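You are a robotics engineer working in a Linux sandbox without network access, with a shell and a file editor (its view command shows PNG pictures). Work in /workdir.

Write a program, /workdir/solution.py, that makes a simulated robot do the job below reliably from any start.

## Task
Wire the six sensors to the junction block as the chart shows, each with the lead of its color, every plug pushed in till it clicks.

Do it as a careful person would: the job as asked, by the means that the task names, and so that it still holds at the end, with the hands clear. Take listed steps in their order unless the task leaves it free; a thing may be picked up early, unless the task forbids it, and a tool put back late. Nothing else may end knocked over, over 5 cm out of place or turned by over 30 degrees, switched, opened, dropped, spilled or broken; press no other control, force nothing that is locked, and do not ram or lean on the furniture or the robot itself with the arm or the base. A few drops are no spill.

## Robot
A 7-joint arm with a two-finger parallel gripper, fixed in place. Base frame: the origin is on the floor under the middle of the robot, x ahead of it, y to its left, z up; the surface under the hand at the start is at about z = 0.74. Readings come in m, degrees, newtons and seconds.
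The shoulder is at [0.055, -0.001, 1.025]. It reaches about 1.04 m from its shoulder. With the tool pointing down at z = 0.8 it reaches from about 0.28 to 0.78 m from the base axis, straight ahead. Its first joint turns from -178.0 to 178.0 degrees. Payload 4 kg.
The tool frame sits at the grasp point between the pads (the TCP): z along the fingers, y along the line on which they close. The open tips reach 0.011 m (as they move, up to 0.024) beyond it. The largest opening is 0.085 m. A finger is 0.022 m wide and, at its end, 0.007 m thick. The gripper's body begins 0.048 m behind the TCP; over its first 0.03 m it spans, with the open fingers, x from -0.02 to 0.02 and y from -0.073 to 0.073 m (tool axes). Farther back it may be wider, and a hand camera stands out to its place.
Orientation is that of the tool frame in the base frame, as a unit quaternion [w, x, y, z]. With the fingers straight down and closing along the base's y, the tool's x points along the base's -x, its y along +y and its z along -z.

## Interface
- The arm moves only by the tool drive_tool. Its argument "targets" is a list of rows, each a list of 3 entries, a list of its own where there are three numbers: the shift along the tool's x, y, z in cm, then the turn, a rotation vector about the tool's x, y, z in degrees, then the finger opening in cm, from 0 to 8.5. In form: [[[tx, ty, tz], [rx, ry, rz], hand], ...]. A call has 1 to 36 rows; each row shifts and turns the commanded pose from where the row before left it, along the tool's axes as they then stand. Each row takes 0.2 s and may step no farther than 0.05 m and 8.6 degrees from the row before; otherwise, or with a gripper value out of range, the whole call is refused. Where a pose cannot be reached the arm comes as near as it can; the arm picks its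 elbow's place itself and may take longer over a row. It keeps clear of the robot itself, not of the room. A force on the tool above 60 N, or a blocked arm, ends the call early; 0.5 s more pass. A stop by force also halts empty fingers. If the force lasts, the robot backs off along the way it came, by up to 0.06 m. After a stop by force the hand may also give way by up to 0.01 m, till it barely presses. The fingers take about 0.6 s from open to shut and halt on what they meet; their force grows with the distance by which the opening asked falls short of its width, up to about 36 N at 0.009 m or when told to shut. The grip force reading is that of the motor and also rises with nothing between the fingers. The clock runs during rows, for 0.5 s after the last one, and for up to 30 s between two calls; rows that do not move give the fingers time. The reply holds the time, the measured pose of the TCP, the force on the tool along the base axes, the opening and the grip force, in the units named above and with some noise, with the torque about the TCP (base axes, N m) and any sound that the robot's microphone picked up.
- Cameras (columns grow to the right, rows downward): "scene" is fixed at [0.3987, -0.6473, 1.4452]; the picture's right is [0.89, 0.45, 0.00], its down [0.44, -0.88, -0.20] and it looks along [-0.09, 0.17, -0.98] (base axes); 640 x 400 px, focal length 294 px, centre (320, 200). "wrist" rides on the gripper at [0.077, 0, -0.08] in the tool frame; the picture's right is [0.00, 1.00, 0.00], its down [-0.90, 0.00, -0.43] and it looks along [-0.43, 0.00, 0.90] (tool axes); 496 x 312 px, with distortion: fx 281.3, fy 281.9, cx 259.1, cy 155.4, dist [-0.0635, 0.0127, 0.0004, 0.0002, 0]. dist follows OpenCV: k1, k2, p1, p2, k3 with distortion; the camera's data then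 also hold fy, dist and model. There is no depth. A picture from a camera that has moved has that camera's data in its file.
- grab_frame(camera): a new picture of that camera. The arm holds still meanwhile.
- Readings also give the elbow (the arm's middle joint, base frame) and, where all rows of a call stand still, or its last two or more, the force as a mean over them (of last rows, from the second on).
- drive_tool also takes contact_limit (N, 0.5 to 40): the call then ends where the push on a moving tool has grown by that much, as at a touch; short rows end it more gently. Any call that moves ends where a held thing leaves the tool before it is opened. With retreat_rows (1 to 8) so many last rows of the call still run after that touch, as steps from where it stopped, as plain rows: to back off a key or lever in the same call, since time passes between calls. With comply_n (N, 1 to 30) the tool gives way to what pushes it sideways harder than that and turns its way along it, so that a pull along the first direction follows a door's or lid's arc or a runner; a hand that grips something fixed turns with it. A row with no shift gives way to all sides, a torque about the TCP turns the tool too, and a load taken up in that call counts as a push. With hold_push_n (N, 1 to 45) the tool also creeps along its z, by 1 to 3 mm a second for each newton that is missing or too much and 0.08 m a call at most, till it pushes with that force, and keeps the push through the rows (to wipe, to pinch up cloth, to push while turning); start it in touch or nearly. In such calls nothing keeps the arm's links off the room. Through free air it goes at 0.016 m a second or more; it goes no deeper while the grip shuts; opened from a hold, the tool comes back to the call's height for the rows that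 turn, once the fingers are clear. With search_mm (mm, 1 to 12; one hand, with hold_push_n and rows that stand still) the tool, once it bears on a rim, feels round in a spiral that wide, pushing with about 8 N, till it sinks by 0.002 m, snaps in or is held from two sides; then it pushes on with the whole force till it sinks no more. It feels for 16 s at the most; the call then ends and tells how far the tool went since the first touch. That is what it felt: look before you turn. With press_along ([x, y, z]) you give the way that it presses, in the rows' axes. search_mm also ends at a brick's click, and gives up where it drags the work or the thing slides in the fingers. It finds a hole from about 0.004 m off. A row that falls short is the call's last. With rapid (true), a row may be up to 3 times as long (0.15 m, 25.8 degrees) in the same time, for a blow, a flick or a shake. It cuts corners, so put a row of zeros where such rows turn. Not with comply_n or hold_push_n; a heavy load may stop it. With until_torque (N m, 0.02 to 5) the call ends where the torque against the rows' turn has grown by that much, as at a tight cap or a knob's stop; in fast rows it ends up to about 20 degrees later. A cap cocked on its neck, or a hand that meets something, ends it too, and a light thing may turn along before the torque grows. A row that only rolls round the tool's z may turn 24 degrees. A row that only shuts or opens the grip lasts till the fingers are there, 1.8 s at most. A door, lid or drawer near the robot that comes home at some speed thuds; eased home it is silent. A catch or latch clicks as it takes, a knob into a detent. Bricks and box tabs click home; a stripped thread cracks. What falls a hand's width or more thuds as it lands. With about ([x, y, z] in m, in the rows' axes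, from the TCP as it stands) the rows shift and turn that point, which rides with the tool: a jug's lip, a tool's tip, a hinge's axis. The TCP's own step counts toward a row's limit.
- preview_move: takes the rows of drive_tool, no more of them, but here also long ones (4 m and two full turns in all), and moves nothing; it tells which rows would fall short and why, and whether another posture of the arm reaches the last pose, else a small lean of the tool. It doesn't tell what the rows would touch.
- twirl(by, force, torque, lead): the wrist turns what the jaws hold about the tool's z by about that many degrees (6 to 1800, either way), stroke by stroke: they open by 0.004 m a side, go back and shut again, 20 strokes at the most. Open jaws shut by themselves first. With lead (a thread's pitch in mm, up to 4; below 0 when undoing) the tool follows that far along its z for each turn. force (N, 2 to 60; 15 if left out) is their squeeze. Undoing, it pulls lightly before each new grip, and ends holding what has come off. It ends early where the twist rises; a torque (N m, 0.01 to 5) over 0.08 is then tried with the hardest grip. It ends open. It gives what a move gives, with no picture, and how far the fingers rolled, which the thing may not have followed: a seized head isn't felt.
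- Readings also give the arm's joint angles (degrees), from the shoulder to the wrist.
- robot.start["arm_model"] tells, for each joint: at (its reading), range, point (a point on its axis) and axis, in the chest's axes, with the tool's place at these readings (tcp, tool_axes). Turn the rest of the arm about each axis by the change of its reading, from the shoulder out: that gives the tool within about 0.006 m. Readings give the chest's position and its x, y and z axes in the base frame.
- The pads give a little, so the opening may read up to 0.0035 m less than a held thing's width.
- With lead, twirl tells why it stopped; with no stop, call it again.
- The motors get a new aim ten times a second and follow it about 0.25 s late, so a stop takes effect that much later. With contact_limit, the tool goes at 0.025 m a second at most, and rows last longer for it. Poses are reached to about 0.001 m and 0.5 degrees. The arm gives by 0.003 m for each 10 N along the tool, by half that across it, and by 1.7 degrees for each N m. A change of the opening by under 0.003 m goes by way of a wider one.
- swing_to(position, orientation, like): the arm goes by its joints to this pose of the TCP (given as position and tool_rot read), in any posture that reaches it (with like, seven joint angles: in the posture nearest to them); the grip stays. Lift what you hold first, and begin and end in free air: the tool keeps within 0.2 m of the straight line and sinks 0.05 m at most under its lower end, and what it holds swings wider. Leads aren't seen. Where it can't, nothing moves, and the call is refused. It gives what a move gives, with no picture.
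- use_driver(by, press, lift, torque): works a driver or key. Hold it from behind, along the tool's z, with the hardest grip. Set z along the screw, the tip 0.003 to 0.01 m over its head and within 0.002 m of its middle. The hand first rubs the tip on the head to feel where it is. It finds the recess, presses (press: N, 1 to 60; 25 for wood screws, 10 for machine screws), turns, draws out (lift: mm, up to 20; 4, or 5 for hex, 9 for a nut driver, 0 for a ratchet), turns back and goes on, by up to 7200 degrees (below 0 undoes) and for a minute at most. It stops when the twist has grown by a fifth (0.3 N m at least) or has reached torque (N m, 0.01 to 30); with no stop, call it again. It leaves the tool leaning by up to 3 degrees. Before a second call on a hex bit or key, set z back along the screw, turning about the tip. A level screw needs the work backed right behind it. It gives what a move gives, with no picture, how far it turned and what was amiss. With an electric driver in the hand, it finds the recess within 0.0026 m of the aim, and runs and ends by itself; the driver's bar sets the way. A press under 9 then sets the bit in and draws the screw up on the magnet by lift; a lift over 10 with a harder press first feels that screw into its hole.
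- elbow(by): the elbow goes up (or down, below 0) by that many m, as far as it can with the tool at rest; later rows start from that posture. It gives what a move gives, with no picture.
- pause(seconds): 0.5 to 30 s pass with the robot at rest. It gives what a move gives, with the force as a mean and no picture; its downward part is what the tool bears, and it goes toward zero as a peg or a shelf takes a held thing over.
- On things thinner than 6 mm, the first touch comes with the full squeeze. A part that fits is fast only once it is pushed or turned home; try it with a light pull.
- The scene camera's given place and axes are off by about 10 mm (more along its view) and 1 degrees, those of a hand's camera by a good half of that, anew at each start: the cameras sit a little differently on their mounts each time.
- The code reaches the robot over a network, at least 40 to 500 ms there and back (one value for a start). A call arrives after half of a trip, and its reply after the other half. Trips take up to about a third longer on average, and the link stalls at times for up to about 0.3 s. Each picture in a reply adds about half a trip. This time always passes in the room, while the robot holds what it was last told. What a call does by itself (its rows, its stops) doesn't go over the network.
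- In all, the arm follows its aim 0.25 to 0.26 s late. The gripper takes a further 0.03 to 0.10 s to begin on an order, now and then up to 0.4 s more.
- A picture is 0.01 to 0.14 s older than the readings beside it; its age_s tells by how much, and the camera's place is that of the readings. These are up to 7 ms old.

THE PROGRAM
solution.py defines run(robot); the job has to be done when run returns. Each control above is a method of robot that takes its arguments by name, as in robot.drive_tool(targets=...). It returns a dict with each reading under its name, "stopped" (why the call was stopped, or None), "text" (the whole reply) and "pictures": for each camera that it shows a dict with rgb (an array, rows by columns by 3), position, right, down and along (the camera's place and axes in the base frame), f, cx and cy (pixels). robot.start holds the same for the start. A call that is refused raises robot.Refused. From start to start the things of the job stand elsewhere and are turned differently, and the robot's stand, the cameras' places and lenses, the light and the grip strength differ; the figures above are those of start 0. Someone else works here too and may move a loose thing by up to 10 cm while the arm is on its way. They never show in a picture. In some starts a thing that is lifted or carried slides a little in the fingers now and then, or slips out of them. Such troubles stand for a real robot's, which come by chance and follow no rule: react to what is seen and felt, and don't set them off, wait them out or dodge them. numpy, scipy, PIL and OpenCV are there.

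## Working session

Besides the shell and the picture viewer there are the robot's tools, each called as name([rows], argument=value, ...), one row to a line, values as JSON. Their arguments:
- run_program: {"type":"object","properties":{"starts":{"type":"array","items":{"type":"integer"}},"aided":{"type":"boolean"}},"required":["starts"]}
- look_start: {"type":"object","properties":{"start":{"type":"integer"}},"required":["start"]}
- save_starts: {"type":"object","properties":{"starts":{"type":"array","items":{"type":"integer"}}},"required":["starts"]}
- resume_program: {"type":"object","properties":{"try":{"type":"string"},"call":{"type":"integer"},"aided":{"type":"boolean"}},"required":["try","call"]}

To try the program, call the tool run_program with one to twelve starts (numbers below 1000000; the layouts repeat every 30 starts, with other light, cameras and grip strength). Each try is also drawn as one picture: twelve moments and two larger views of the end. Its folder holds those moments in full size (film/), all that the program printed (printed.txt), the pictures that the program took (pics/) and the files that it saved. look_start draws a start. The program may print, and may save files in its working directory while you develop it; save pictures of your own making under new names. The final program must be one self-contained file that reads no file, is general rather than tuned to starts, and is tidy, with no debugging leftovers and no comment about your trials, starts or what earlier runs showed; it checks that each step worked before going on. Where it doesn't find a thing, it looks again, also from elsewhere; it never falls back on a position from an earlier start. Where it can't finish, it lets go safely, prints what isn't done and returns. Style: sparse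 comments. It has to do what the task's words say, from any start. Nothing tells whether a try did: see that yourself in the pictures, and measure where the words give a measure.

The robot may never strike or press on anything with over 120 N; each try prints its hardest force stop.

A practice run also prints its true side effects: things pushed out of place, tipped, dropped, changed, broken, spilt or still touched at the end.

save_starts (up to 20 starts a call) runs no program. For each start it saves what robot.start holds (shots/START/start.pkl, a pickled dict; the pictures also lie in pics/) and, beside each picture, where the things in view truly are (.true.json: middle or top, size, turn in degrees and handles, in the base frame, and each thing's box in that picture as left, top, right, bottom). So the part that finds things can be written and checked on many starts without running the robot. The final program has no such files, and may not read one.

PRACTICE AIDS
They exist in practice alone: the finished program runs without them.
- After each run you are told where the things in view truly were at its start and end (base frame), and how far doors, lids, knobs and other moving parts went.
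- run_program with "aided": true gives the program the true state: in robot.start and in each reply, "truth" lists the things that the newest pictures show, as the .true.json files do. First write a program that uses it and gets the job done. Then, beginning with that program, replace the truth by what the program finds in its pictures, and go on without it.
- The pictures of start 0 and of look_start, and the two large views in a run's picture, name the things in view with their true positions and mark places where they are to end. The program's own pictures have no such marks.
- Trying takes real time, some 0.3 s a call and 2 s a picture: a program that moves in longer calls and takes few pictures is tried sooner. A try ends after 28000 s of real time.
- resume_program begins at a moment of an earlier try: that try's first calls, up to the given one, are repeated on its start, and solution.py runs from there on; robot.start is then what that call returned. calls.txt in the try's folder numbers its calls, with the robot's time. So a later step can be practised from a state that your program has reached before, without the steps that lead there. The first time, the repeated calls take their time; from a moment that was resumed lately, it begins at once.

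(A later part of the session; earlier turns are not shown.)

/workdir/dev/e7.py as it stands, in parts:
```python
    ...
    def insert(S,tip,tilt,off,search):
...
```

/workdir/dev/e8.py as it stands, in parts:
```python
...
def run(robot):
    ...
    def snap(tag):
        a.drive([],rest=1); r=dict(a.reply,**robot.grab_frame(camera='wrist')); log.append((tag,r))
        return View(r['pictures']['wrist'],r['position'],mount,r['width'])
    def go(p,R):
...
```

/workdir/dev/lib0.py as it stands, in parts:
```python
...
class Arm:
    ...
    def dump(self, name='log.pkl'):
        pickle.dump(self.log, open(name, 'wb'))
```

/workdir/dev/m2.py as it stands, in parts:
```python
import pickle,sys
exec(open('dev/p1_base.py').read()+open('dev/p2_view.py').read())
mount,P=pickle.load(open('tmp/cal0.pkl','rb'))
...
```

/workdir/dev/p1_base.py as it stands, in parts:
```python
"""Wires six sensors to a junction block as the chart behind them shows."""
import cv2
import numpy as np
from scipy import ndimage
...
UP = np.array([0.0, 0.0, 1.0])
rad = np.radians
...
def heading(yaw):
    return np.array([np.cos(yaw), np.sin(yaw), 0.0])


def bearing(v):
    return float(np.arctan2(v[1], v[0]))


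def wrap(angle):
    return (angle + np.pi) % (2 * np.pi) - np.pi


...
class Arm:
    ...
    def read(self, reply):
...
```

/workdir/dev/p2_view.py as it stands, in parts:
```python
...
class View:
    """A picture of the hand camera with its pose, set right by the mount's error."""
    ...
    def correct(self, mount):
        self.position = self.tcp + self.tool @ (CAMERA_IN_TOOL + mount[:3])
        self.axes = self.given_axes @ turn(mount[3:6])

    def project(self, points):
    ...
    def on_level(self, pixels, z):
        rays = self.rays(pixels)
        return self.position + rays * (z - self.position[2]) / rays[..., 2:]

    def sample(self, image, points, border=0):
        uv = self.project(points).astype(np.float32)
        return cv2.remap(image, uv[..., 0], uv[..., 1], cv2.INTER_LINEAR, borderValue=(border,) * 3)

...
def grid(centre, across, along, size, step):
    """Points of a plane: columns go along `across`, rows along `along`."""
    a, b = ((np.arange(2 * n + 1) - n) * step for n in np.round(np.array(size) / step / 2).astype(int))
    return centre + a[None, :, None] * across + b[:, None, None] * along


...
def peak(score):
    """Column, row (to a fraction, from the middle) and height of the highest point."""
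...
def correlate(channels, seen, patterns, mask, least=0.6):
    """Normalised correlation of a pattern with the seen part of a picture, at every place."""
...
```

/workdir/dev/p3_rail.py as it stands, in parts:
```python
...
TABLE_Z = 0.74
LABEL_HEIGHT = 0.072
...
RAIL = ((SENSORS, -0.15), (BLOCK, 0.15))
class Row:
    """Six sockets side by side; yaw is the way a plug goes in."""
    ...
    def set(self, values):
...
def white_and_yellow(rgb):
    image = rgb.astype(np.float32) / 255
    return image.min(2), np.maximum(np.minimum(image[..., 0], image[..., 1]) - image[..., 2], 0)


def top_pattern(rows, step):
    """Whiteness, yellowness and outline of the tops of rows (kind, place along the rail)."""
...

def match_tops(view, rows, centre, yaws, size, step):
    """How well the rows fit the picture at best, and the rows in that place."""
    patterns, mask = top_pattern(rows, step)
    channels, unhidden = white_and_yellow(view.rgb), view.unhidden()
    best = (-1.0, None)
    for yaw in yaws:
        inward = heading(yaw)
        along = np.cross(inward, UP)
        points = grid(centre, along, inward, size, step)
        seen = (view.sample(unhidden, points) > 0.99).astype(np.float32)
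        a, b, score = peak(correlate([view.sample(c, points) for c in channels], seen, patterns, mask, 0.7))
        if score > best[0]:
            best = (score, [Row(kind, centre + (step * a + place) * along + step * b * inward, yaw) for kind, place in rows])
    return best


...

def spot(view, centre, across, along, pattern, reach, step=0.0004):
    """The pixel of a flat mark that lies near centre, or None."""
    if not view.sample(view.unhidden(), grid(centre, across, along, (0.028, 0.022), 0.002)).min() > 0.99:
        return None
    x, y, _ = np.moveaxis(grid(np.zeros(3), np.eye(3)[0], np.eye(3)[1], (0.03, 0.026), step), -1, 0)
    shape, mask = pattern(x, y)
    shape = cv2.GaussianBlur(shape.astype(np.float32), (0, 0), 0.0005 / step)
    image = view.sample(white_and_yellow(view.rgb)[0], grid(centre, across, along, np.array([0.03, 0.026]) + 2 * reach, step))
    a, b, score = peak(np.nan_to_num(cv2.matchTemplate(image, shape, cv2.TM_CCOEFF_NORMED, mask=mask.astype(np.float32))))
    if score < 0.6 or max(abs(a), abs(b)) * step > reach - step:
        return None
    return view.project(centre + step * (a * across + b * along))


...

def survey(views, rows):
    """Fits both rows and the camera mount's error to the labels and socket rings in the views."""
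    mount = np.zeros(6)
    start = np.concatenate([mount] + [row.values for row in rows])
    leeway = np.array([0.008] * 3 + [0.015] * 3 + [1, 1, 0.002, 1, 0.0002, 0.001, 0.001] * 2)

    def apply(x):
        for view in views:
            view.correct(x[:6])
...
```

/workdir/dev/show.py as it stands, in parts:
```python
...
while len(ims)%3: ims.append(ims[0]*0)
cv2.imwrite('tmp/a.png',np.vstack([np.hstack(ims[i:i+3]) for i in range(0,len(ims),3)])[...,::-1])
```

run_program(starts=[2,4,7,16,19,25], aided=true)

```text
start 2: the program ran to its end; ended at 118 s after 63 calls; force stops 0; side effects: none; picture: runs/014_start2/film.png
truly, at the start (base frame, m): yellow lead middle [0.484, -0.331, 0.785]; yellow plug middle [0.582, -0.364, 0.747], turned -104.0 degrees; yellow plug middle [0.571, -0.408, 0.748], turned -104.0 degrees; green lead middle [0.414, 0.453, 0.743]; green plug middle [0.548, 0.457, 0.747], turned -98.0 degrees; green plug middle [0.542, 0.412, 0.747], turned -98.0 degrees; orange lead middle [0.384, -0.585, 0.743]; orange plug middle [0.515, -0.612, 0.747], turned -111.0 degrees; orange plug middle [0.499, -0.654, 0.747], turned -111.0 degrees; blue lead middle [0.59, 0.225, 0.743]; blue plug middle [0.724, 0.211, 0.747], turned -106.0 degrees; blue plug middle [0.712, 0.167, 0.747], turned -106.0 degrees; red lead middle [0.616, 0.361, 0.743]; red plug middle [0.75, 0.333, 0.747], turned -124.0 degrees; red plug middle [0.725, 0.296, 0.747], turned -124.0 degrees; white lead middle [0.457, -0.5, 0.743]
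truly, at the end (base frame, m): green lead middle [0.414, 0.453, 0.743]; green plug middle [0.548, 0.457, 0.747], turned -98.0 degrees; green plug middle [0.542, 0.412, 0.747], turned -98.0 degrees; orange lead middle [0.384, -0.585, 0.743]; blue lead middle [0.59, 0.225, 0.743]; blue plug middle [0.724, 0.211, 0.747], turned -106.0 degrees; blue plug middle [0.712, 0.167, 0.747], turned -106.0 degrees; red lead middle [0.616, 0.361, 0.743]; red plug middle [0.75, 0.333, 0.747], turned -124.0 degrees; red plug middle [0.725, 0.296, 0.747], turned -124.0 degrees; white lead middle [0.457, -0.5, 0.743]
rail 0 0.89
 top 0.81 [ 0.003 -0.002  0.   ]
 top 0.81 [ 0.003 -0.002  0.   ]
mount [-0.0059  0.0014 -0.0023  0.0141  0.0074  0.0067] [[0.491, 0.0498, 0.8122, 0.0004, 0.0401, 0.016, 0.0329], [0.4909, -0.2503, 0.8123, -0.001, 0.04, 0.0162, 0.0323]]

start 4: the program ran to its end; ended at 117 s after 66 calls; force stops 0; side effects: none; picture: runs/014_start4/film.png
truly, at the start (base frame, m): yellow lead middle [0.099, -0.56, 0.744]; yellow plug middle [0.221, -0.59, 0.747], turned -150.0 degrees; yellow plug middle [0.182, -0.612, 0.747], turned -150.0 degrees; green lead middle [0.743, -0.093, 0.745]; green plug middle [0.83, -0.194, 0.747], turned -151.0 degrees; green plug middle [0.79, -0.216, 0.747], turned -151.0 degrees; orange lead middle [0.094, -0.744, 0.743]; orange plug middle [0.192, -0.835, 0.747], turned -143.0 degrees; orange plug middle [0.156, -0.862, 0.747], turned -143.0 degrees; blue lead middle [0.609, -0.203, 0.743]; blue plug middle [0.664, -0.316, 0.747], turned -149.0 degrees; blue plug middle [0.625, -0.339, 0.747], turned -149.0 degrees; red lead middle [0.73, 0.011, 0.743]; red plug middle [0.78, -0.113, 0.747], turned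 -167.0 degrees; red plug middle [0.736, -0.123, 0.747], turned -167.0 degrees; white lead middle [0.206, -0.637, 0.745]
truly, at the end (base frame, m): yellow lead middle [0.099, -0.56, 0.744]; yellow plug middle [0.221, -0.59, 0.747], turned -150.0 degrees; yellow plug middle [0.182, -0.612, 0.747], turned -150.0 degrees; green lead middle [0.743, -0.093, 0.745]; green plug middle [0.83, -0.194, 0.747], turned -151.0 degrees; green plug middle [0.79, -0.216, 0.747], turned -151.0 degrees; orange lead middle [0.094, -0.744, 0.743]; orange plug middle [0.192, -0.835, 0.747], turned -143.0 degrees; orange plug middle [0.156, -0.862, 0.747], turned -143.0 degrees; blue lead middle [0.609, -0.203, 0.743]; blue plug middle [0.664, -0.316, 0.747], turned -149.0 degrees; blue plug middle [0.625, -0.339, 0.747], turned -149.0 degrees; red lead middle [0.73, 0.011, 0.743]; red plug middle [0.78, -0.113, 0.747], turned -167.0 degrees; red plug middle [0.736, -0.123, 0.747], turned -167.0 degrees; white lead middle [0.206, -0.637, 0.745]
rail 1 0.75
 top 0.72 [-0.003  0.002  0.   ]
 top 0.77 [ 0.001 -0.002  0.   ]
mount [ 0.0086 -0.0036 -0.0043 -0.0032  0.001  -0.0004] [[0.4534, -0.2409, 0.8118, -0.7852, 0.04, 0.0161, 0.0324], [0.2412, -0.4533, 0.8119, -0.7854, 0.04, 0.0161, 0.0323]]

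start 7: the program ran to its end; ended at 125 s after 72 calls; force stops 0; side effects: none; picture: runs/014_start7/film.png
truly, at the start (base frame, m): yellow lead middle [0.53, -0.368, 0.743]; yellow plug middle [0.663, -0.34, 0.747], turned -93.0 degrees; yellow plug middle [0.661, -0.385, 0.747], turned -93.0 degrees; green lead middle [0.379, 0.429, 0.745]; green plug middle [0.494, 0.5, 0.747], turned -68.0 degrees; green plug middle [0.509, 0.457, 0.749], turned -67.0 degrees; orange lead middle [0.618, -0.541, 0.743]; blue lead middle [0.555, 0.291, 0.743]; blue plug middle [0.687, 0.269, 0.747], turned -109.0 degrees; blue plug middle [0.672, 0.226, 0.747], turned -109.0 degrees; red lead middle [0.472, 0.42, 0.743]; red plug middle [0.608, 0.431, 0.747], turned -93.0 degrees; red plug middle [0.599, 0.387, 0.747], turned -90.0 degrees; white lead middle [0.519, -0.5, 0.743]; white plug middle [0.65, -0.473, 0.747], turned -88.0 degrees; white plug middle [0.652, -0.518, 0.747], turned -88.0 degrees
truly, at the end (base frame, m): yellow lead middle [0.53, -0.368, 0.743]; yellow plug middle [0.663, -0.34, 0.747], turned -93.0 degrees; yellow plug middle [0.661, -0.385, 0.747], turned -93.0 degrees; green lead middle [0.379, 0.429, 0.745]; green plug middle [0.494, 0.5, 0.747], turned -68.0 degrees; green plug middle [0.509, 0.457, 0.749], turned -67.0 degrees; orange lead middle [0.618, -0.541, 0.743]; blue lead middle [0.555, 0.291, 0.743]; blue plug middle [0.687, 0.269, 0.747], turned -109.0 degrees; blue plug middle [0.672, 0.226, 0.747], turned -109.0 degrees; red lead middle [0.472, 0.42, 0.743]; red plug middle [0.608, 0.431, 0.747], turned -93.0 degrees; red plug middle [0.599, 0.387, 0.747], turned -90.0 degrees; white lead middle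 [0.519, -0.5, 0.743]; white plug middle [0.65, -0.473, 0.747], turned -88.0 degrees; white plug middle [0.652, -0.518, 0.747], turned -88.0 degrees
rail 0 0.93
 top 0.84 [-0.    -0.004  0.   ]
 top 0.85 [ 0.001 -0.004  0.   ]
mount [ 0.0077  0.0004 -0.0002  0.0022  0.0131 -0.0049] [[0.491, 0.0996, 0.8125, -0.0001, 0.0401, 0.0163, 0.0322], [0.491, -0.2003, 0.8126, 0.0001, 0.0401, 0.0162, 0.0323]]
short [0.46 0.42 1.01] (np.float64(0.11531682795190702), np.float64(12.189220970298354)) None

start 16: the program ran to its end; ended at 120 s after 72 calls; force stops 0; side effects: none; picture: runs/014_start16/film.png
truly, at the start (base frame, m): yellow lead middle [0.593, -0.226, 0.745]; yellow plug middle [0.689, -0.132, 0.748], turned -56.0 degrees; yellow plug middle [0.714, -0.169, 0.748], turned -56.0 degrees; green lead middle [0.365, 0.628, 0.743]; green plug middle [0.493, 0.668, 0.747], turned -82.0 degrees; green plug middle [0.499, 0.623, 0.747], turned -82.0 degrees; orange lead middle [0.539, -0.44, 0.743]; orange plug middle [0.67, -0.413, 0.747], turned -88.0 degrees; orange plug middle [0.672, -0.458, 0.747], turned -88.0 degrees; blue lead middle [0.468, 0.399, 0.743]; blue plug middle [0.576, 0.451, 0.747], turned -54.0 degrees; blue plug middle [0.602, 0.415, 0.747], turned -54.0 degrees; red lead middle [0.61, 0.563, 0.743]; white lead middle [0.611, -0.202, 0.744]; white plug middle [0.734, -0.254, 0.747], turned -122.0 degrees; white plug middle [0.712, -0.292, 0.747], turned -121.0 degrees
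truly, at the end (base frame, m): yellow lead middle [0.593, -0.226, 0.745]; yellow plug middle [0.689, -0.132, 0.748], turned -56.0 degrees; yellow plug middle [0.714, -0.169, 0.748], turned -56.0 degrees; green lead middle [0.365, 0.628, 0.743]; green plug middle [0.493, 0.668, 0.747], turned -82.0 degrees; green plug middle [0.499, 0.623, 0.747], turned -82.0 degrees; orange lead middle [0.539, -0.44, 0.743]; orange plug middle [0.67, -0.413, 0.747], turned -88.0 degrees; orange plug middle [0.672, -0.458, 0.747], turned -88.0 degrees; blue lead middle [0.468, 0.399, 0.743]; blue plug middle [0.576, 0.451, 0.747], turned -54.0 degrees; blue plug middle [0.602, 0.415, 0.747], turned -54.0 degrees; red lead middle [0.61, 0.563, 0.743]; red plug middle [0.745, 0.564, 0.747], turned -99.0 degrees; red plug middle [0.738, 0.52, 0.747], turned -99.0 degrees; white lead middle [0.611, -0.202, 0.744]
rail 0 0.67
 top 0.5 [ 0.003 -0.015  0.   ]
 top 0.5 [ 0.001 -0.016  0.   ]
mount None [[0.4924, 0.2488, 0.812, 0.0032, 0.04, 0.016, 0.032], [0.4919, -0.0523, 0.812, 0.0032, 0.04, 0.016, 0.032]]

start 19: the program ran to its end; ended at 101 s after 63 calls; force stops 0; side effects: none; picture: runs/014_start19/film.png
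truly, at the start (base frame, m): yellow lead middle [0.627, 0.127, 0.743]; yellow plug middle [0.726, 0.219, 0.747], turned -80.0 degrees; yellow plug middle [0.734, 0.175, 0.747], turned -80.0 degrees; green lead middle [0.164, 0.711, 0.743]; green plug middle [0.237, 0.821, 0.747], turned -39.0 degrees; green plug middle [0.272, 0.793, 0.747], turned -39.0 degrees; orange lead middle [0.717, -0.151, 0.743]; orange plug middle [0.783, -0.034, 0.747], turned -39.0 degrees; orange plug middle [0.818, -0.063, 0.747], turned -39.0 degrees; blue lead middle [0.284, 0.625, 0.743]; blue plug middle [0.326, 0.74, 0.747], turned -24.0 degrees; blue plug middle [0.367, 0.721, 0.747], turned -24.0 degrees; red lead middle [0.074, 0.517, 0.743]; red plug middle [0.135, 0.636, 0.747], turned -36.0 degrees; red plug middle [0.171, 0.61, 0.747], turned -36.0 degrees; white lead middle [0.759, 0.161, 0.743]
truly, at the end (base frame, m): yellow lead middle [0.627, 0.127, 0.743]; yellow plug middle [0.726, 0.219, 0.747], turned -80.0 degrees; yellow plug middle [0.734, 0.175, 0.747], turned -80.0 degrees; green lead middle [0.164, 0.711, 0.743]; green plug middle [0.237, 0.821, 0.747], turned -39.0 degrees; green plug middle [0.272, 0.793, 0.747], turned -39.0 degrees; orange lead middle [0.717, -0.151, 0.743]; orange plug middle [0.783, -0.034, 0.747], turned -39.0 degrees; orange plug middle [0.818, -0.063, 0.747], turned -39.0 degrees; blue lead middle [0.284, 0.625, 0.743]; blue plug middle [0.326, 0.74, 0.747], turned -24.0 degrees; blue plug middle [0.367, 0.721, 0.747], turned -24.0 degrees; red lead middle [0.074, 0.517, 0.743]; red plug middle [0.135, 0.636, 0.747], turned -36.0 degrees; red plug middle [0.171, 0.61, 0.747], turned -36.0 degrees; white lead middle [0.759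, 0.161, 0.743]
rail 0 0.79
 top 0.77 [-0.002 -0.004  0.   ]
 top 0.83 [-0.002 -0.004  0.   ]
mount [-0.0002  0.0034  0.0041 -0.0015  0.0004  0.0049] [[0.312, 0.4535, 0.8116, 0.7842, 0.0401, 0.0161, 0.0326], [0.5239, 0.2412, 0.8121, 0.7835, 0.0399, 0.0162, 0.0323]]

start 25: the program ran to its end; ended at 111 s after 54 calls; force stops 0; side effects: none; picture: runs/014_start25/film.png
truly, at the start (base frame, m): yellow lead middle [0.583, 0.105, 0.744]; yellow plug middle [0.688, 0.19, 0.747], turned -66.0 degrees; yellow plug middle [0.707, 0.149, 0.747], turned -66.0 degrees; green lead middle [0.044, 0.75, 0.743]; green plug middle [0.141, 0.843, 0.747], turned -56.0 degrees; green plug middle [0.167, 0.806, 0.747], turned -56.0 degrees; orange lead middle [0.699, -0.138, 0.743]; orange plug middle [0.752, -0.016, 0.747], turned -33.0 degrees; orange plug middle [0.79, -0.04, 0.747], turned -33.0 degrees; blue lead middle [0.257, 0.611, 0.744]; blue plug middle [0.376, 0.668, 0.747], turned -69.0 degrees; blue plug middle [0.392, 0.626, 0.747], turned -69.0 degrees; red lead middle [0.225, 0.675, 0.743]; red plug middle [0.312, 0.777, 0.747], turned -50.0 degrees; red plug middle [0.341, 0.742, 0.747], turned -50.0 degrees; white lead middle [0.817, 0.129, 0.743]
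truly, at the end (base frame, m): yellow lead middle [0.583, 0.105, 0.744]; yellow plug middle [0.688, 0.19, 0.747], turned -66.0 degrees; yellow plug middle [0.707, 0.149, 0.747], turned -66.0 degrees; green lead middle [0.044, 0.75, 0.743]; green plug middle [0.141, 0.843, 0.747], turned -56.0 degrees; green plug middle [0.167, 0.806, 0.747], turned -56.0 degrees; orange lead middle [0.699, -0.138, 0.743]; orange plug middle [0.752, -0.016, 0.747], turned -33.0 degrees; orange plug middle [0.79, -0.04, 0.747], turned -33.0 degrees; blue lead middle [0.257, 0.611, 0.744]; blue plug middle [0.376, 0.668, 0.747], turned -69.0 degrees; blue plug middle [0.392, 0.626, 0.747], turned -69.0 degrees; red lead middle [0.225, 0.675, 0.743]; red plug middle [0.312, 0.777, 0.747], turned -50.0 degrees; red plug middle [0.341, 0.742, 0.747], turned -50.0 degrees; white lead middle [0.817, 0.129, 0.743]
rail 0 0.69
 top 0.72 [-0.007 -0.012  0.   ]
 top 0.65 [-0.008 -0.012  0.   ]
mount [-0.0005  0.0068  0.0092 -0.0009  0.0056 -0.0095] [[0.3118, 0.4534, 0.8118, 0.7853, 0.0401, 0.0161, 0.0325], [0.5241, 0.2412, 0.8116, 0.7855, 0.0401, 0.0163, 0.0322]]
```

```bash
cd /workdir && cat > dev/mont.py <<'E'
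import pickle,sys,numpy as np,cv2
def load(run): return pickle.load(open(f'runs/{run}/log.pkl','rb'))
def montage(ims,cols=3,out='tmp/a.png'):
    h=max(i.shape[0] for i in ims); w=max(i.shape[1] for i in ims)
    ims=[np.pad(i,((0,h-i.shape[0]),(0,w-i.shape[1]),(0,0))) for i in ims]
    while len(ims)%cols: ims.append(ims[0]*0)
    cv2.imwrite(out,np.vstack([np.hstack(ims[i:i+cols]) for i in range(0,len(ims),cols)])[...,::-1])
if __name__=='__main__':
    L=load(sys.argv[1])[0]; ims=[]
    for i,(tag,r) in enumerate(L):
        im=r['pictures']['wrist']['rgb'].copy(); cv2.putText(im,f'{i} {tag}',(5,20),0,0.6,(255,0,255),2); ims.append(im)
    if len(sys.argv)>2: ims=[ims[int(i)] for i in sys.argv[2:]]
    montage(ims)
E
python3 - <<'E'
import sys; sys.path.insert(0,'dev')
from mont import *
L=load('013_start22')[0]; print([(i,t) for i,(t,r) in enumerate(L)])
print({t['name'] for _,r in L for t in r['truth']})
for _,r in L:
    for t in r['truth']:
        if 'lead' not in t['name'] and 'plug' not in t['name']: print(t); break
E
python3 dev/mont.py 013_start22 8 9 10 11 12 13 14 15 16 17 18 19
```

```text
[(0, 'over'), (1, 'over'), (2, 'top'), (3, 'top'), (4, 'front'), (5, 'front'), (6, 'front'), (7, 'front'), (8, 'mid'), (9, 'chart'), (10, 'side'), (11, 'side'), (12, 'side'), (13, 'side'), (14, 'side'), (15, 'close'), (16, 'close'), (17, 'pre'), (18, 'close'), (19, 'pre'), (20, 'close'), (21, 'pre'), (22, 'close')]
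{'white lead', 'yellow lead', 'green lead', 'red plug', 'yellow plug', 'blue lead', 'white plug', 'orange plug', 'wiring chart', 'blue plug', 'red lead', 'orange lead', 'green plug'}
{'name': 'wiring chart', 'centre': [0.577, -0.465, 0.873], 'size': [0.42, 0.193, 0.265], 'yaw': -115.0, 'tilt': 0, 'foot_top_z': [0.74, 1.005]}
{'name': 'wiring chart', 'centre': [0.577, -0.465, 0.873], 'size': [0.42, 0.193, 0.265], 'yaw': -115.0, 'tilt': 0, 'foot_top_z': [0.74, 1.005]}
{'name': 'wiring chart', 'centre': [0.577, -0.465, 0.873], 'size': [0.42, 0.193, 0.265], 'yaw': -115.0, 'tilt': 0, 'foot_top_z': [0.74, 1.005]}
{'name': 'wiring chart', 'centre': [0.577, -0.465, 0.873], 'size': [0.42, 0.193, 0.265], 'yaw': -115.0, 'tilt': 0, 'foot_top_z': [0.74, 1.005]}
{'name': 'wiring chart', 'centre': [0.577, -0.465, 0.873], 'size': [0.42, 0.193, 0.265], 'yaw': -115.0, 'tilt': 0, 'foot_top_z': [0.74, 1.005]}
{'name': 'wiring chart', 'centre': [0.577, -0.465, 0.873], 'size': [0.42, 0.193, 0.265], 'yaw': -115.0, 'tilt': 0, 'foot_top_z': [0.74, 1.005]}
{'name': 'wiring chart', 'centre': [0.577, -0.465, 0.873], 'size': [0.42, 0.193, 0.265], 'yaw': -115.0, 'tilt': 0, 'foot_top_z': [0.74, 1.005]}
```

View /workdir/tmp/a.png

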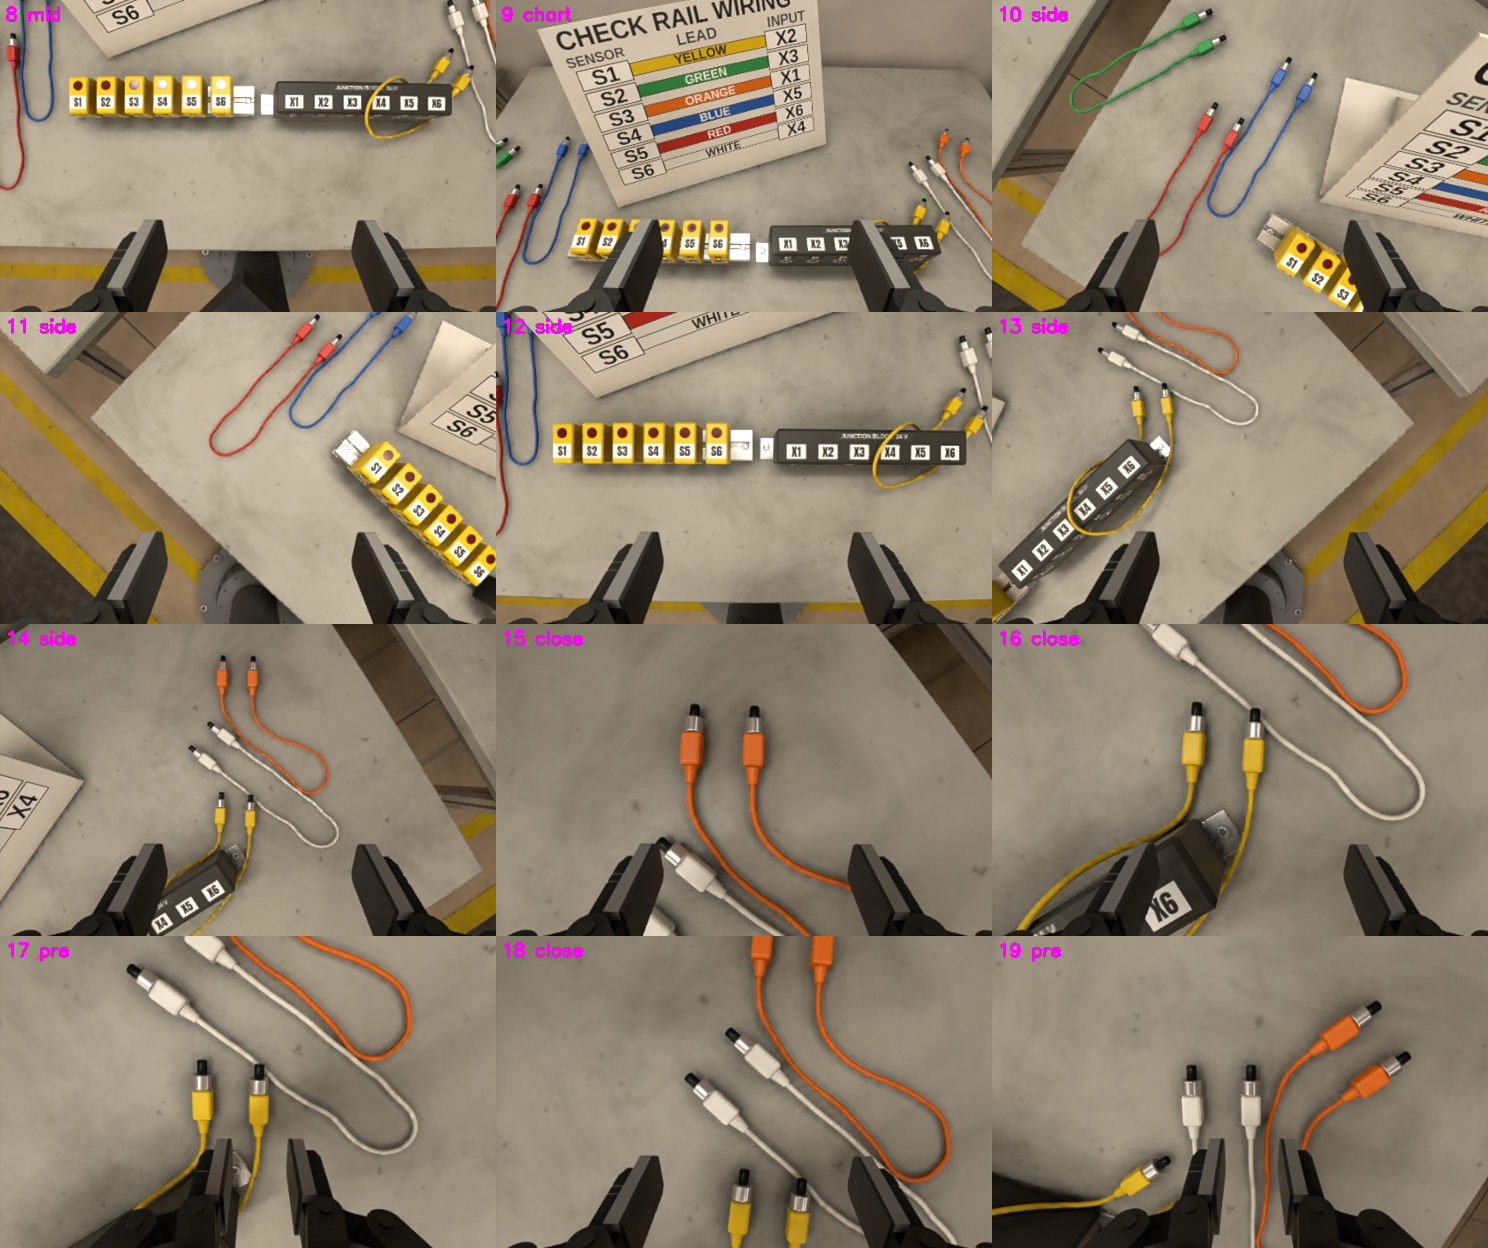

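```bash
cd /workdir && python3 dev/mont.py 014_start16 0 1 2 3 4 5 8 12 13
```

```text
(no output)
```

View /workdir/tmp/a.png

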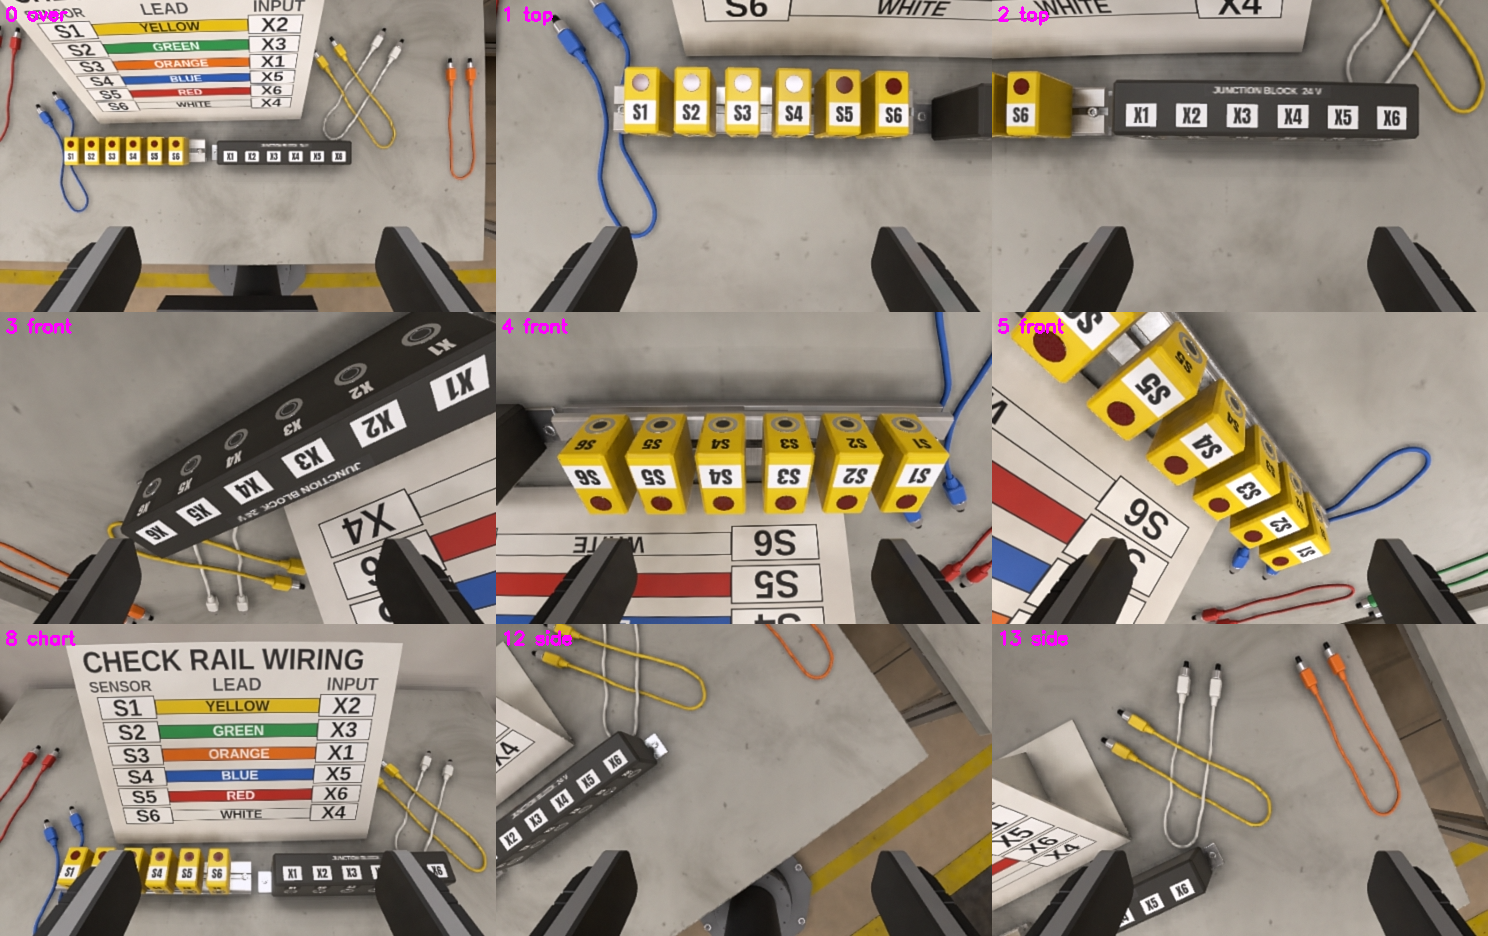

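```bash
cd /workdir && python3 - <<'E'
s=open('dev/p3_rail.py').read()
old=s[s.index("def match_tops"):s.index("def spot")]
new='''def match_tops(view, rows, centre, yaws, lifts, size, step):
    """How well the rows fit the picture at best, and the rows in that place."""
    patterns, mask = top_pattern(rows, step)
    channels, unhidden = white_and_yellow(view.rgb), view.unhidden()
    best = (-1.0, None)
    for yaw, lift in product(yaws, lifts):
        inward = heading(yaw)
        along = np.cross(inward, UP)
        points = grid(centre + lift * UP, along, inward, size, step)
        seen = (view.sample(unhidden, points) > 0.99).astype(np.float32)
        a, b, score = peak(correlate([view.sample(c, points) for c in channels], seen, patterns, mask, 0.7))
        if score > best[0]:
            middle = centre + lift * UP + step * (a * along + b * inward)
            best = (score, [Row(kind, middle + place * along, yaw) for kind, place in rows])
    return best


def rail_in(view):
    centre = view.on_level(view.centre, TABLE_Z + LABEL_HEIGHT)
    yaws = bearing(centre) + rad(np.arange(-51, 52, 3))
    return match_tops(view, RAIL, centre, yaws, (-0.013, 0, 0.013), (1.0, 0.8), 0.004)


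'''
s=s.replace(old,new)
old=s[s.index("def survey"):]
new='''def marks_in(view, row, rings, reach):
    """The pixels of a row's labels and socket rings, as (number, is a ring, pixel)."""
    marks = []
    for k in range(6):
        if np.linalg.norm(row.labels[k] - view.position) < 0.42:
            marks.append((k, False, spot(view, row.labels[k], row.along, row.inward, label_pattern, reach)))
        sight = row.sockets[k] - view.position
        if rings and sight @ row.inward > 1.6 * (sight @ sight):
            marks.append((k, True, spot(view, row.sockets[k], row.along, UP, ring_pattern, reach)))
    return [mark for mark in marks if mark[2] is not None]


def survey(views, rough):
    """Both rows and the camera mount's error as the views show them, or None."""
    rows = [Row(row.kind, [*row.centre[:2], TABLE_Z + LABEL_HEIGHT], row.yaw) for row in rough]
    start = np.concatenate([np.zeros(6)] + [row.values for row in rows])
    leeway = np.array([0.01] * 3 + [0.015] * 3 + [1, 1, 0.002, 1, 0.0002, 0.001, 0.001] * 2)

    def apply(x):
        for view in views:
            view.correct(x[:6])
        for row, values in zip(rows, x[6:].reshape(2, -1)):
            row.set(values)

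    def misses(x, marks):
        apply(x)
        seen = [view.project((row.sockets if ring else row.labels)[k]) - uv for view, row, k, ring, uv in marks]
        return np.concatenate(seen + [0.2 * (x - start) / leeway])

    x = start
    for reach in (0.007, 0.005, 0.002):
        apply(x)
        marks = []
        for view, row in product(views, rows):
            near = row
            if x is start:
                yaws, lifts = row.yaw + rad(np.arange(-4, 5, 2)), np.linspace(-0.024, 0.024, 9)
                score, found = match_tops(view, [(row.kind, 0)], row.centre, yaws, lifts, (0.34, 0.2), 0.002)
                if score < 0.65:
                    continue
                near = found[0]
            marks += [(view, row, *mark) for mark in marks_in(view, near, x is not start, reach)]
        if len(marks) < 16:
            return None
        for loss, scale in (("soft_l1", 2.0), ("cauchy", 0.5)):
            x = least_squares(misses, x, args=(marks,), loss=loss, f_scale=scale, x_scale=0.001).x
    errors = np.hypot(*misses(x, marks)[:2 * len(marks)].reshape(-1, 2).T)
    good = [mark for mark, error in zip(marks, errors) if error < 1.0]
    if np.median(errors) > 0.5 or any(len({id(mark[0]) for mark in good if mark[1] is row}) < 3 for row in rows):
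        return None
    return rows, x[:6]
'''
s=s.replace(old,new)
open('dev/p3_rail.py','w').write(s)
s=open('dev/p1_base.py').read()
s=s.replace("import cv2\n","from itertools import product\n\nimport cv2\n",1)
open('dev/p1_base.py','w').write(s)
E
cat > dev/env.py <<'E'
import glob,pickle,time,sys
sys.path.insert(0,'/workdir/dev')
from mont import *
for f in sorted(glob.glob('/workdir/dev/p[1-7]_*.py')): exec(compile(open(f).read(),f,'exec'))
RUNS=['013_start22']+[f'014_start{s}' for s in (2,4,7,16,19,25)]
def view(r,mount): return View(r['pictures']['wrist'],r['position'],mount,r['width'])
E
cat > dev/t2.py <<'E'
from env import *
for run in RUNS:
    L,mount,rv=load(run); t=time.time()
    best=max((rail_in(view(r,np.zeros(6))) for tag,r in L if tag=='over'),key=lambda f:f[0]); t1=time.time()
    res=survey([view(r,np.zeros(6)) for tag,r in L if tag in('top','front')],best[1])
    print(run,round(best[0],2),round(t1-t,1),round(time.time()-t1,1),res and (res[1].round(4),[r.values[:4].round(4).tolist() for r in res[0]]))
    pickle.dump((L,res[1],[r.values for r in res[0]]),open(f'runs/{run}/log.pkl','wb'))
E
python3 dev/t2.py
```

```text
013_start22 0.85 6.2 10.1 (array([ 0.0103, -0.001 , -0.0067, -0.0088,  0.0069, -0.0052]), [[0.453, -0.2412, 0.8126, -0.7843], [0.2407, -0.4534, 0.8125, -0.786]])
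014_start2 0.89 3.1 10.4 (array([-0.0059,  0.0014, -0.0023,  0.0141,  0.0074,  0.0067]), [[0.491, 0.0498, 0.8122, 0.0004], [0.4909, -0.2503, 0.8123, -0.001]])
014_start4 0.76 5.6 9.9 (array([ 0.0086, -0.0036, -0.0043, -0.0032,  0.001 , -0.0004]), [[0.4534, -0.2409, 0.8118, -0.7852], [0.2412, -0.4533, 0.8119, -0.7854]])
014_start7 0.93 2.7 9.8 (array([ 0.0077,  0.0004, -0.0002,  0.0022,  0.0131, -0.0049]), [[0.491, 0.0996, 0.8125, -0.0001], [0.491, -0.2003, 0.8126, 0.0001]])
014_start16 0.85 2.7 9.8 (array([-0.0067, -0.0011,  0.0165,  0.0024,  0.0122, -0.0028]), [[0.4912, 0.2498, 0.8121, -0.0002], [0.4911, -0.0502, 0.8122, -0.0005]])
014_start19 0.79 2.7 9.8 (array([-0.0002,  0.0034,  0.0041, -0.0016,  0.0004,  0.0049]), [[0.312, 0.4535, 0.8116, 0.7842], [0.5239, 0.2412, 0.8121, 0.7835]])
014_start25 0.79 2.8 10.3 (array([-0.0005,  0.0068,  0.0092, -0.0009,  0.0056, -0.0095]), [[0.3118, 0.4534, 0.8118, 0.7853], [0.5241, 0.2412, 0.8116, 0.7855]])
```

```bash
cd /workdir && cat > dev/t3.py <<'E'
from env import *
ims=[]
for run in RUNS[:6]:
    L,mount,rv=load(run)
    T=[t for _,r in L for t in r['truth'] if t['name']=='wiring chart'][0]
    rows=[Row('S',[0,0,0],0),Row('X',[0,0,0],0)]; [r.set(v) for r,v in zip(rows,rv)]
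    O=(rows[0].sockets.mean(0)+rows[1].sockets.mean(0))/2
    c=np.array(T['centre']); back=heading(rad(T['yaw']+90)); al=np.cross(back,UP)
    print(run,T['size'],T['yaw'],'rel',np.round([(c-O)@rows[0].along,(c-O)@rows[0].inward],3),round(np.degrees(wrap(bearing(back)-rows[0].yaw))))
    lean=rad(20); up=np.cos(lean)*UP+np.sin(lean)*back
    foot=np.r_[(c-0.0965*back)[:2],0.74]
    v=view([r for t,r in L if t=='chart'][0],mount)
    im=v.sample(v.rgb,grid(foot+0.14*up,al,-up,(0.46,0.32),0.001))
    for x in (20,230,440): cv2.line(im,(x,0),(x,320),(255,0,255),1)
    for y in (20,300): cv2.line(im,(0,y),(460,y),(255,0,255),1)
    ims.append(im)
montage(ims)
E
python3 dev/t3.py
```

```text
013_start22 [0.42, 0.193, 0.265] -115.0 rel [-0.079  0.262] 20Traceback (most recent call last):
  File "/workdir/dev/t3.py", line 5, in <module>
    T=[t for _,r in L for t in r['truth'] if t['name']=='wiring chart'][0]
      ~~~~~~~~~~~~~~~~~~~~~~~~~~~~~~~~~~~~~~~~~~~~~~~~~~~~~~~~~~~~~~~~~^^^
IndexError: list index out of range
```

View /workdir/tmp/a.png

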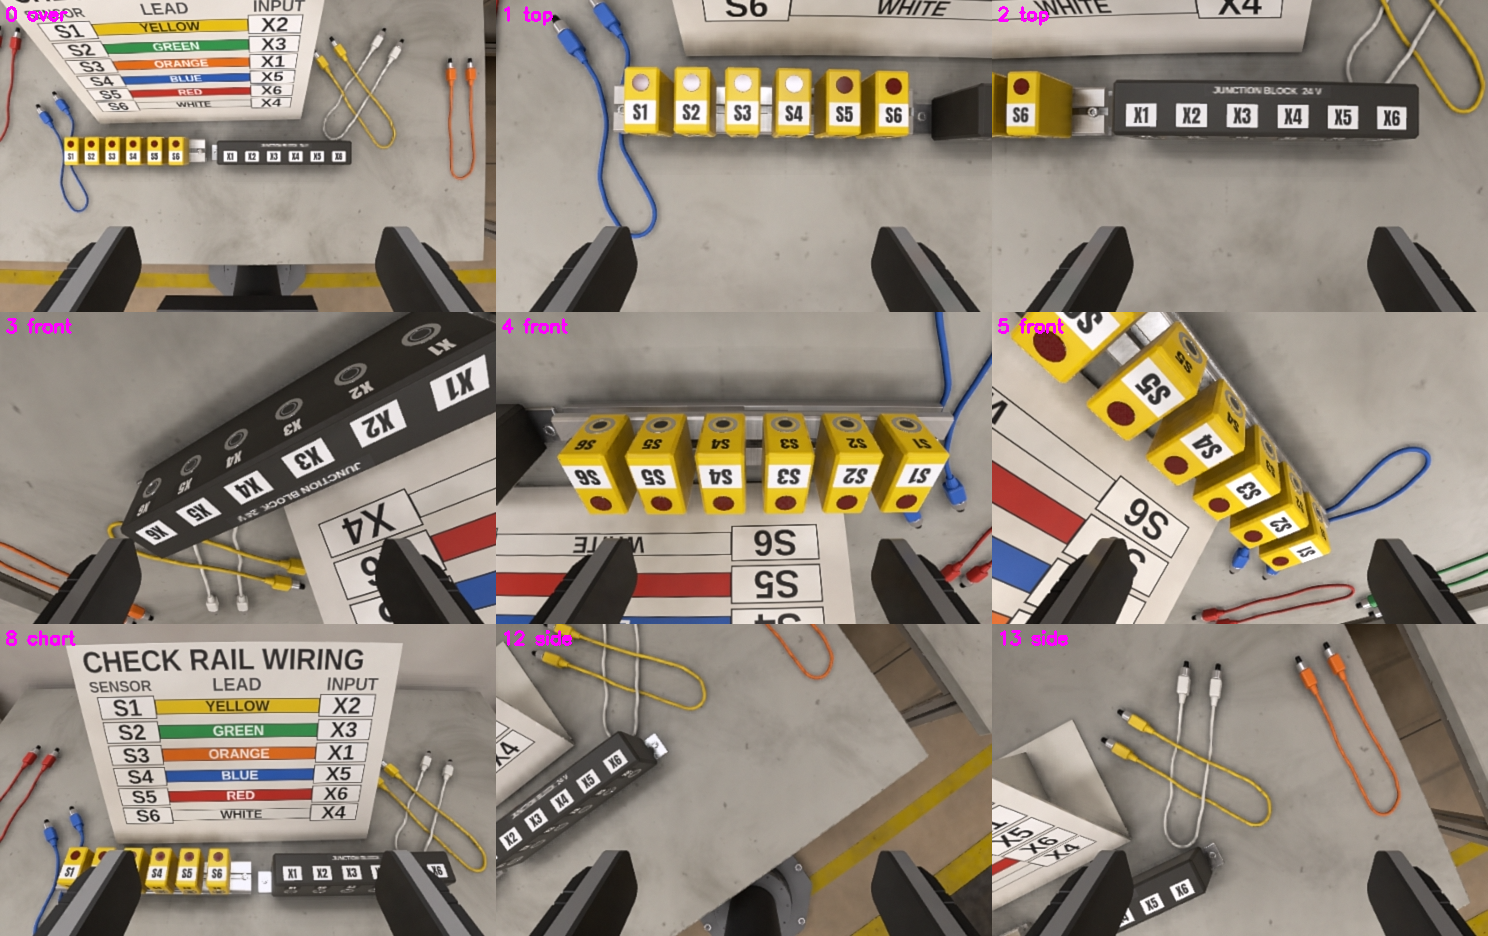

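```bash
cd /workdir && sed -i "s/    T=\[t for _,r in L for t in r\['truth'\] if t\['name'\]=='wiring chart'\]\[0\]/    T=[t for _,r in L for t in r['truth'] if t['name']=='wiring chart']\n    if not T: continue\n    T=T[0]/; s/RUNS\[:6\]/RUNS/" dev/t3.py && python3 dev/t3.py
```

```text
013_start22 [0.42, 0.193, 0.265] -115.0 rel [-0.079  0.262] 20
```

View /workdir/tmp/a.png

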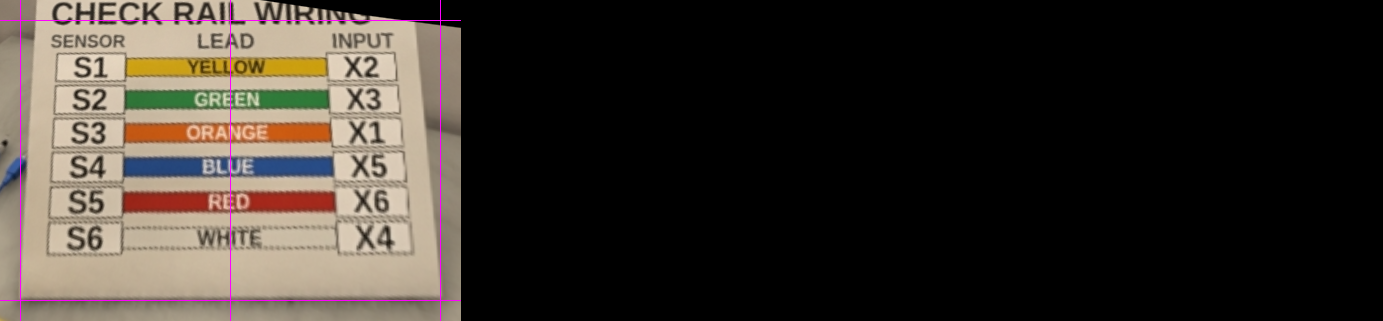

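```bash
cd /workdir && cat > dev/t3.py <<'E'
from env import *
ims=[]
L,mount,rv=load(RUNS[0])
T=[t for _,r in L for t in r['truth'] if t['name']=='wiring chart'][0]
c=np.array(T['centre']); back=heading(rad(T['yaw']+90)); al=np.cross(back,UP)
for lean,i in ((28,9),(30,9),(30,1)):
    lean=rad(lean); up=np.cos(lean)*UP+np.sin(lean)*back
    foot=np.r_[(c-0.0965*back)[:2],0.742]
    v=view(L[i][1],mount)
    im=v.sample(v.rgb,grid(foot+0.15*up,al,-up,(0.46,0.34),0.001))
    for x in (20,125,230,335,440): cv2.line(im,(x,0),(x,340),(255,0,255),1)
    for y in (20,120,220,320): cv2.line(im,(0,y),(460,y),(255,0,255),1)
    ims.append(im)
montage(ims)
E
python3 dev/t3.py
```

```text
(no output)
```

View /workdir/tmp/a.png

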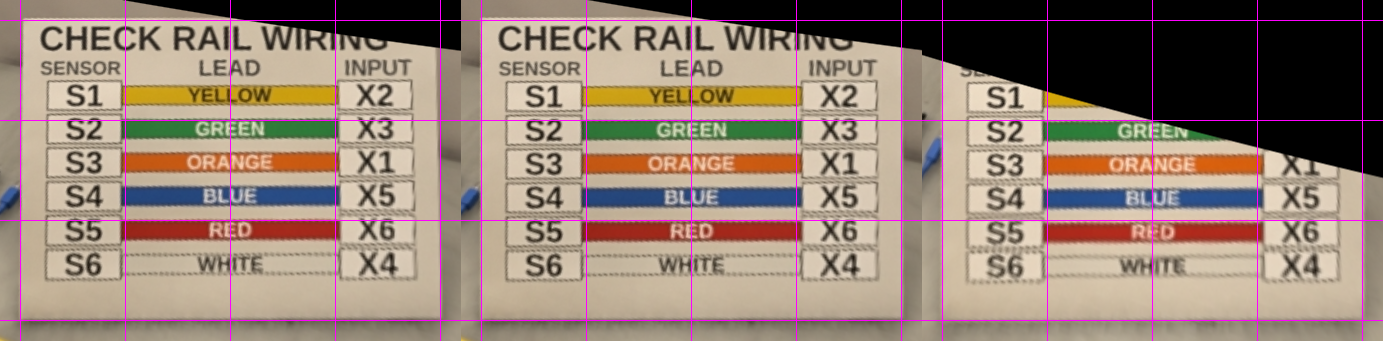

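```bash
cd /workdir && cat > dev/t4.py <<'E'
from env import *
from collections import defaultdict
S=defaultdict(list)
for run in RUNS:
    L,mount,rv=load(run)
    for tag,r in L:
        if tag not in('close','pre','side'): continue
        v=view(r,mount); un=v.unhidden(); rgb=v.rgb.astype(np.float32)
        ref=np.median(rgb[un>0],0)
        for t in r['truth']:
            if not t['name'].endswith('plug'): continue
            d=heading(rad(t['yaw']+90)); c=np.array(t['centre'])
            P=grid(c-0.0035*d+0.007*UP,d,np.cross(UP,d),(0.016,0.008),0.002)
            if v.sample(un,P).min()<1 or np.linalg.norm(c-v.position)>0.5: continue
            col=np.median(v.sample(rgb,P).reshape(-1,3),0)/ref
            S[t['name']].append(col)
            P=grid(c+0.025*d+0.002*UP,d,np.cross(UP,d),(0.004,0.004),0.002)
            S['nose'].append(np.median(v.sample(rgb,P).reshape(-1,3),0)/ref)
    print(run,ref)
for k,v in S.items():
    v=np.array(v); n=v/v.max(1,keepdims=True)
    print(k,len(v),'max',np.percentile(v.max(1),[0,10,50,90,100]).round(2),'norm',np.percentile(n,[5,50,95],axis=0).round(2).tolist())
E
python3 dev/t4.py
```

```text
013_start22 [145. 136. 118.]
014_start2 [138. 136. 120.]
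014_start4 [155. 146. 128.]
014_start7 [146. 134. 117.]
014_start16 [175. 166. 155.]
014_start19 [188. 183. 165.]
014_start25 [145. 139. 121.]
green plug 40 max [0.93 1.01 1.06 1.12 1.15] norm [[0.42, 1.0, 0.61], [0.45, 1.0, 0.63], [0.52, 1.0, 0.68]]
nose 194 max [0.   0.11 0.19 0.25 1.4 ] norm [[nan, nan, nan], [nan, nan, nan], [nan, nan, nan]]
blue plug 27 max [1.2  1.24 1.31 1.4  1.43] norm [[0.3, 0.52, 1.0], [0.36, 0.54, 1.0], [0.41, 0.57, 1.0]]
red plug 43 max [1.04 1.21 1.28 1.33 1.35] norm [[1.0, 0.36, 0.35], [1.0, 0.41, 0.4], [1.0, 0.49, 0.5]]
yellow plug 34 max [1.27 1.35 1.46 1.55 1.59] norm [[1.0, 0.85, 0.2], [1.0, 0.89, 0.31], [1.0, 0.93, 0.42]]
white plug 10 max [1.56 1.59 1.65 1.69 1.7 ] norm [[0.93, 0.96, 1.0], [0.94, 0.96, 1.0], [0.95, 0.97, 1.0]]
orange plug 40 max [1.45 1.46 1.5  1.58 1.66] norm [[1.0, 0.51, 0.17], [1.0, 0.52, 0.24], [1.0, 0.57, 0.32]]/workdir/dev/t4.py:21: RuntimeWarning: invalid value encountered in divide
  v=np.array(v); n=v/v.max(1,keepdims=True)
```

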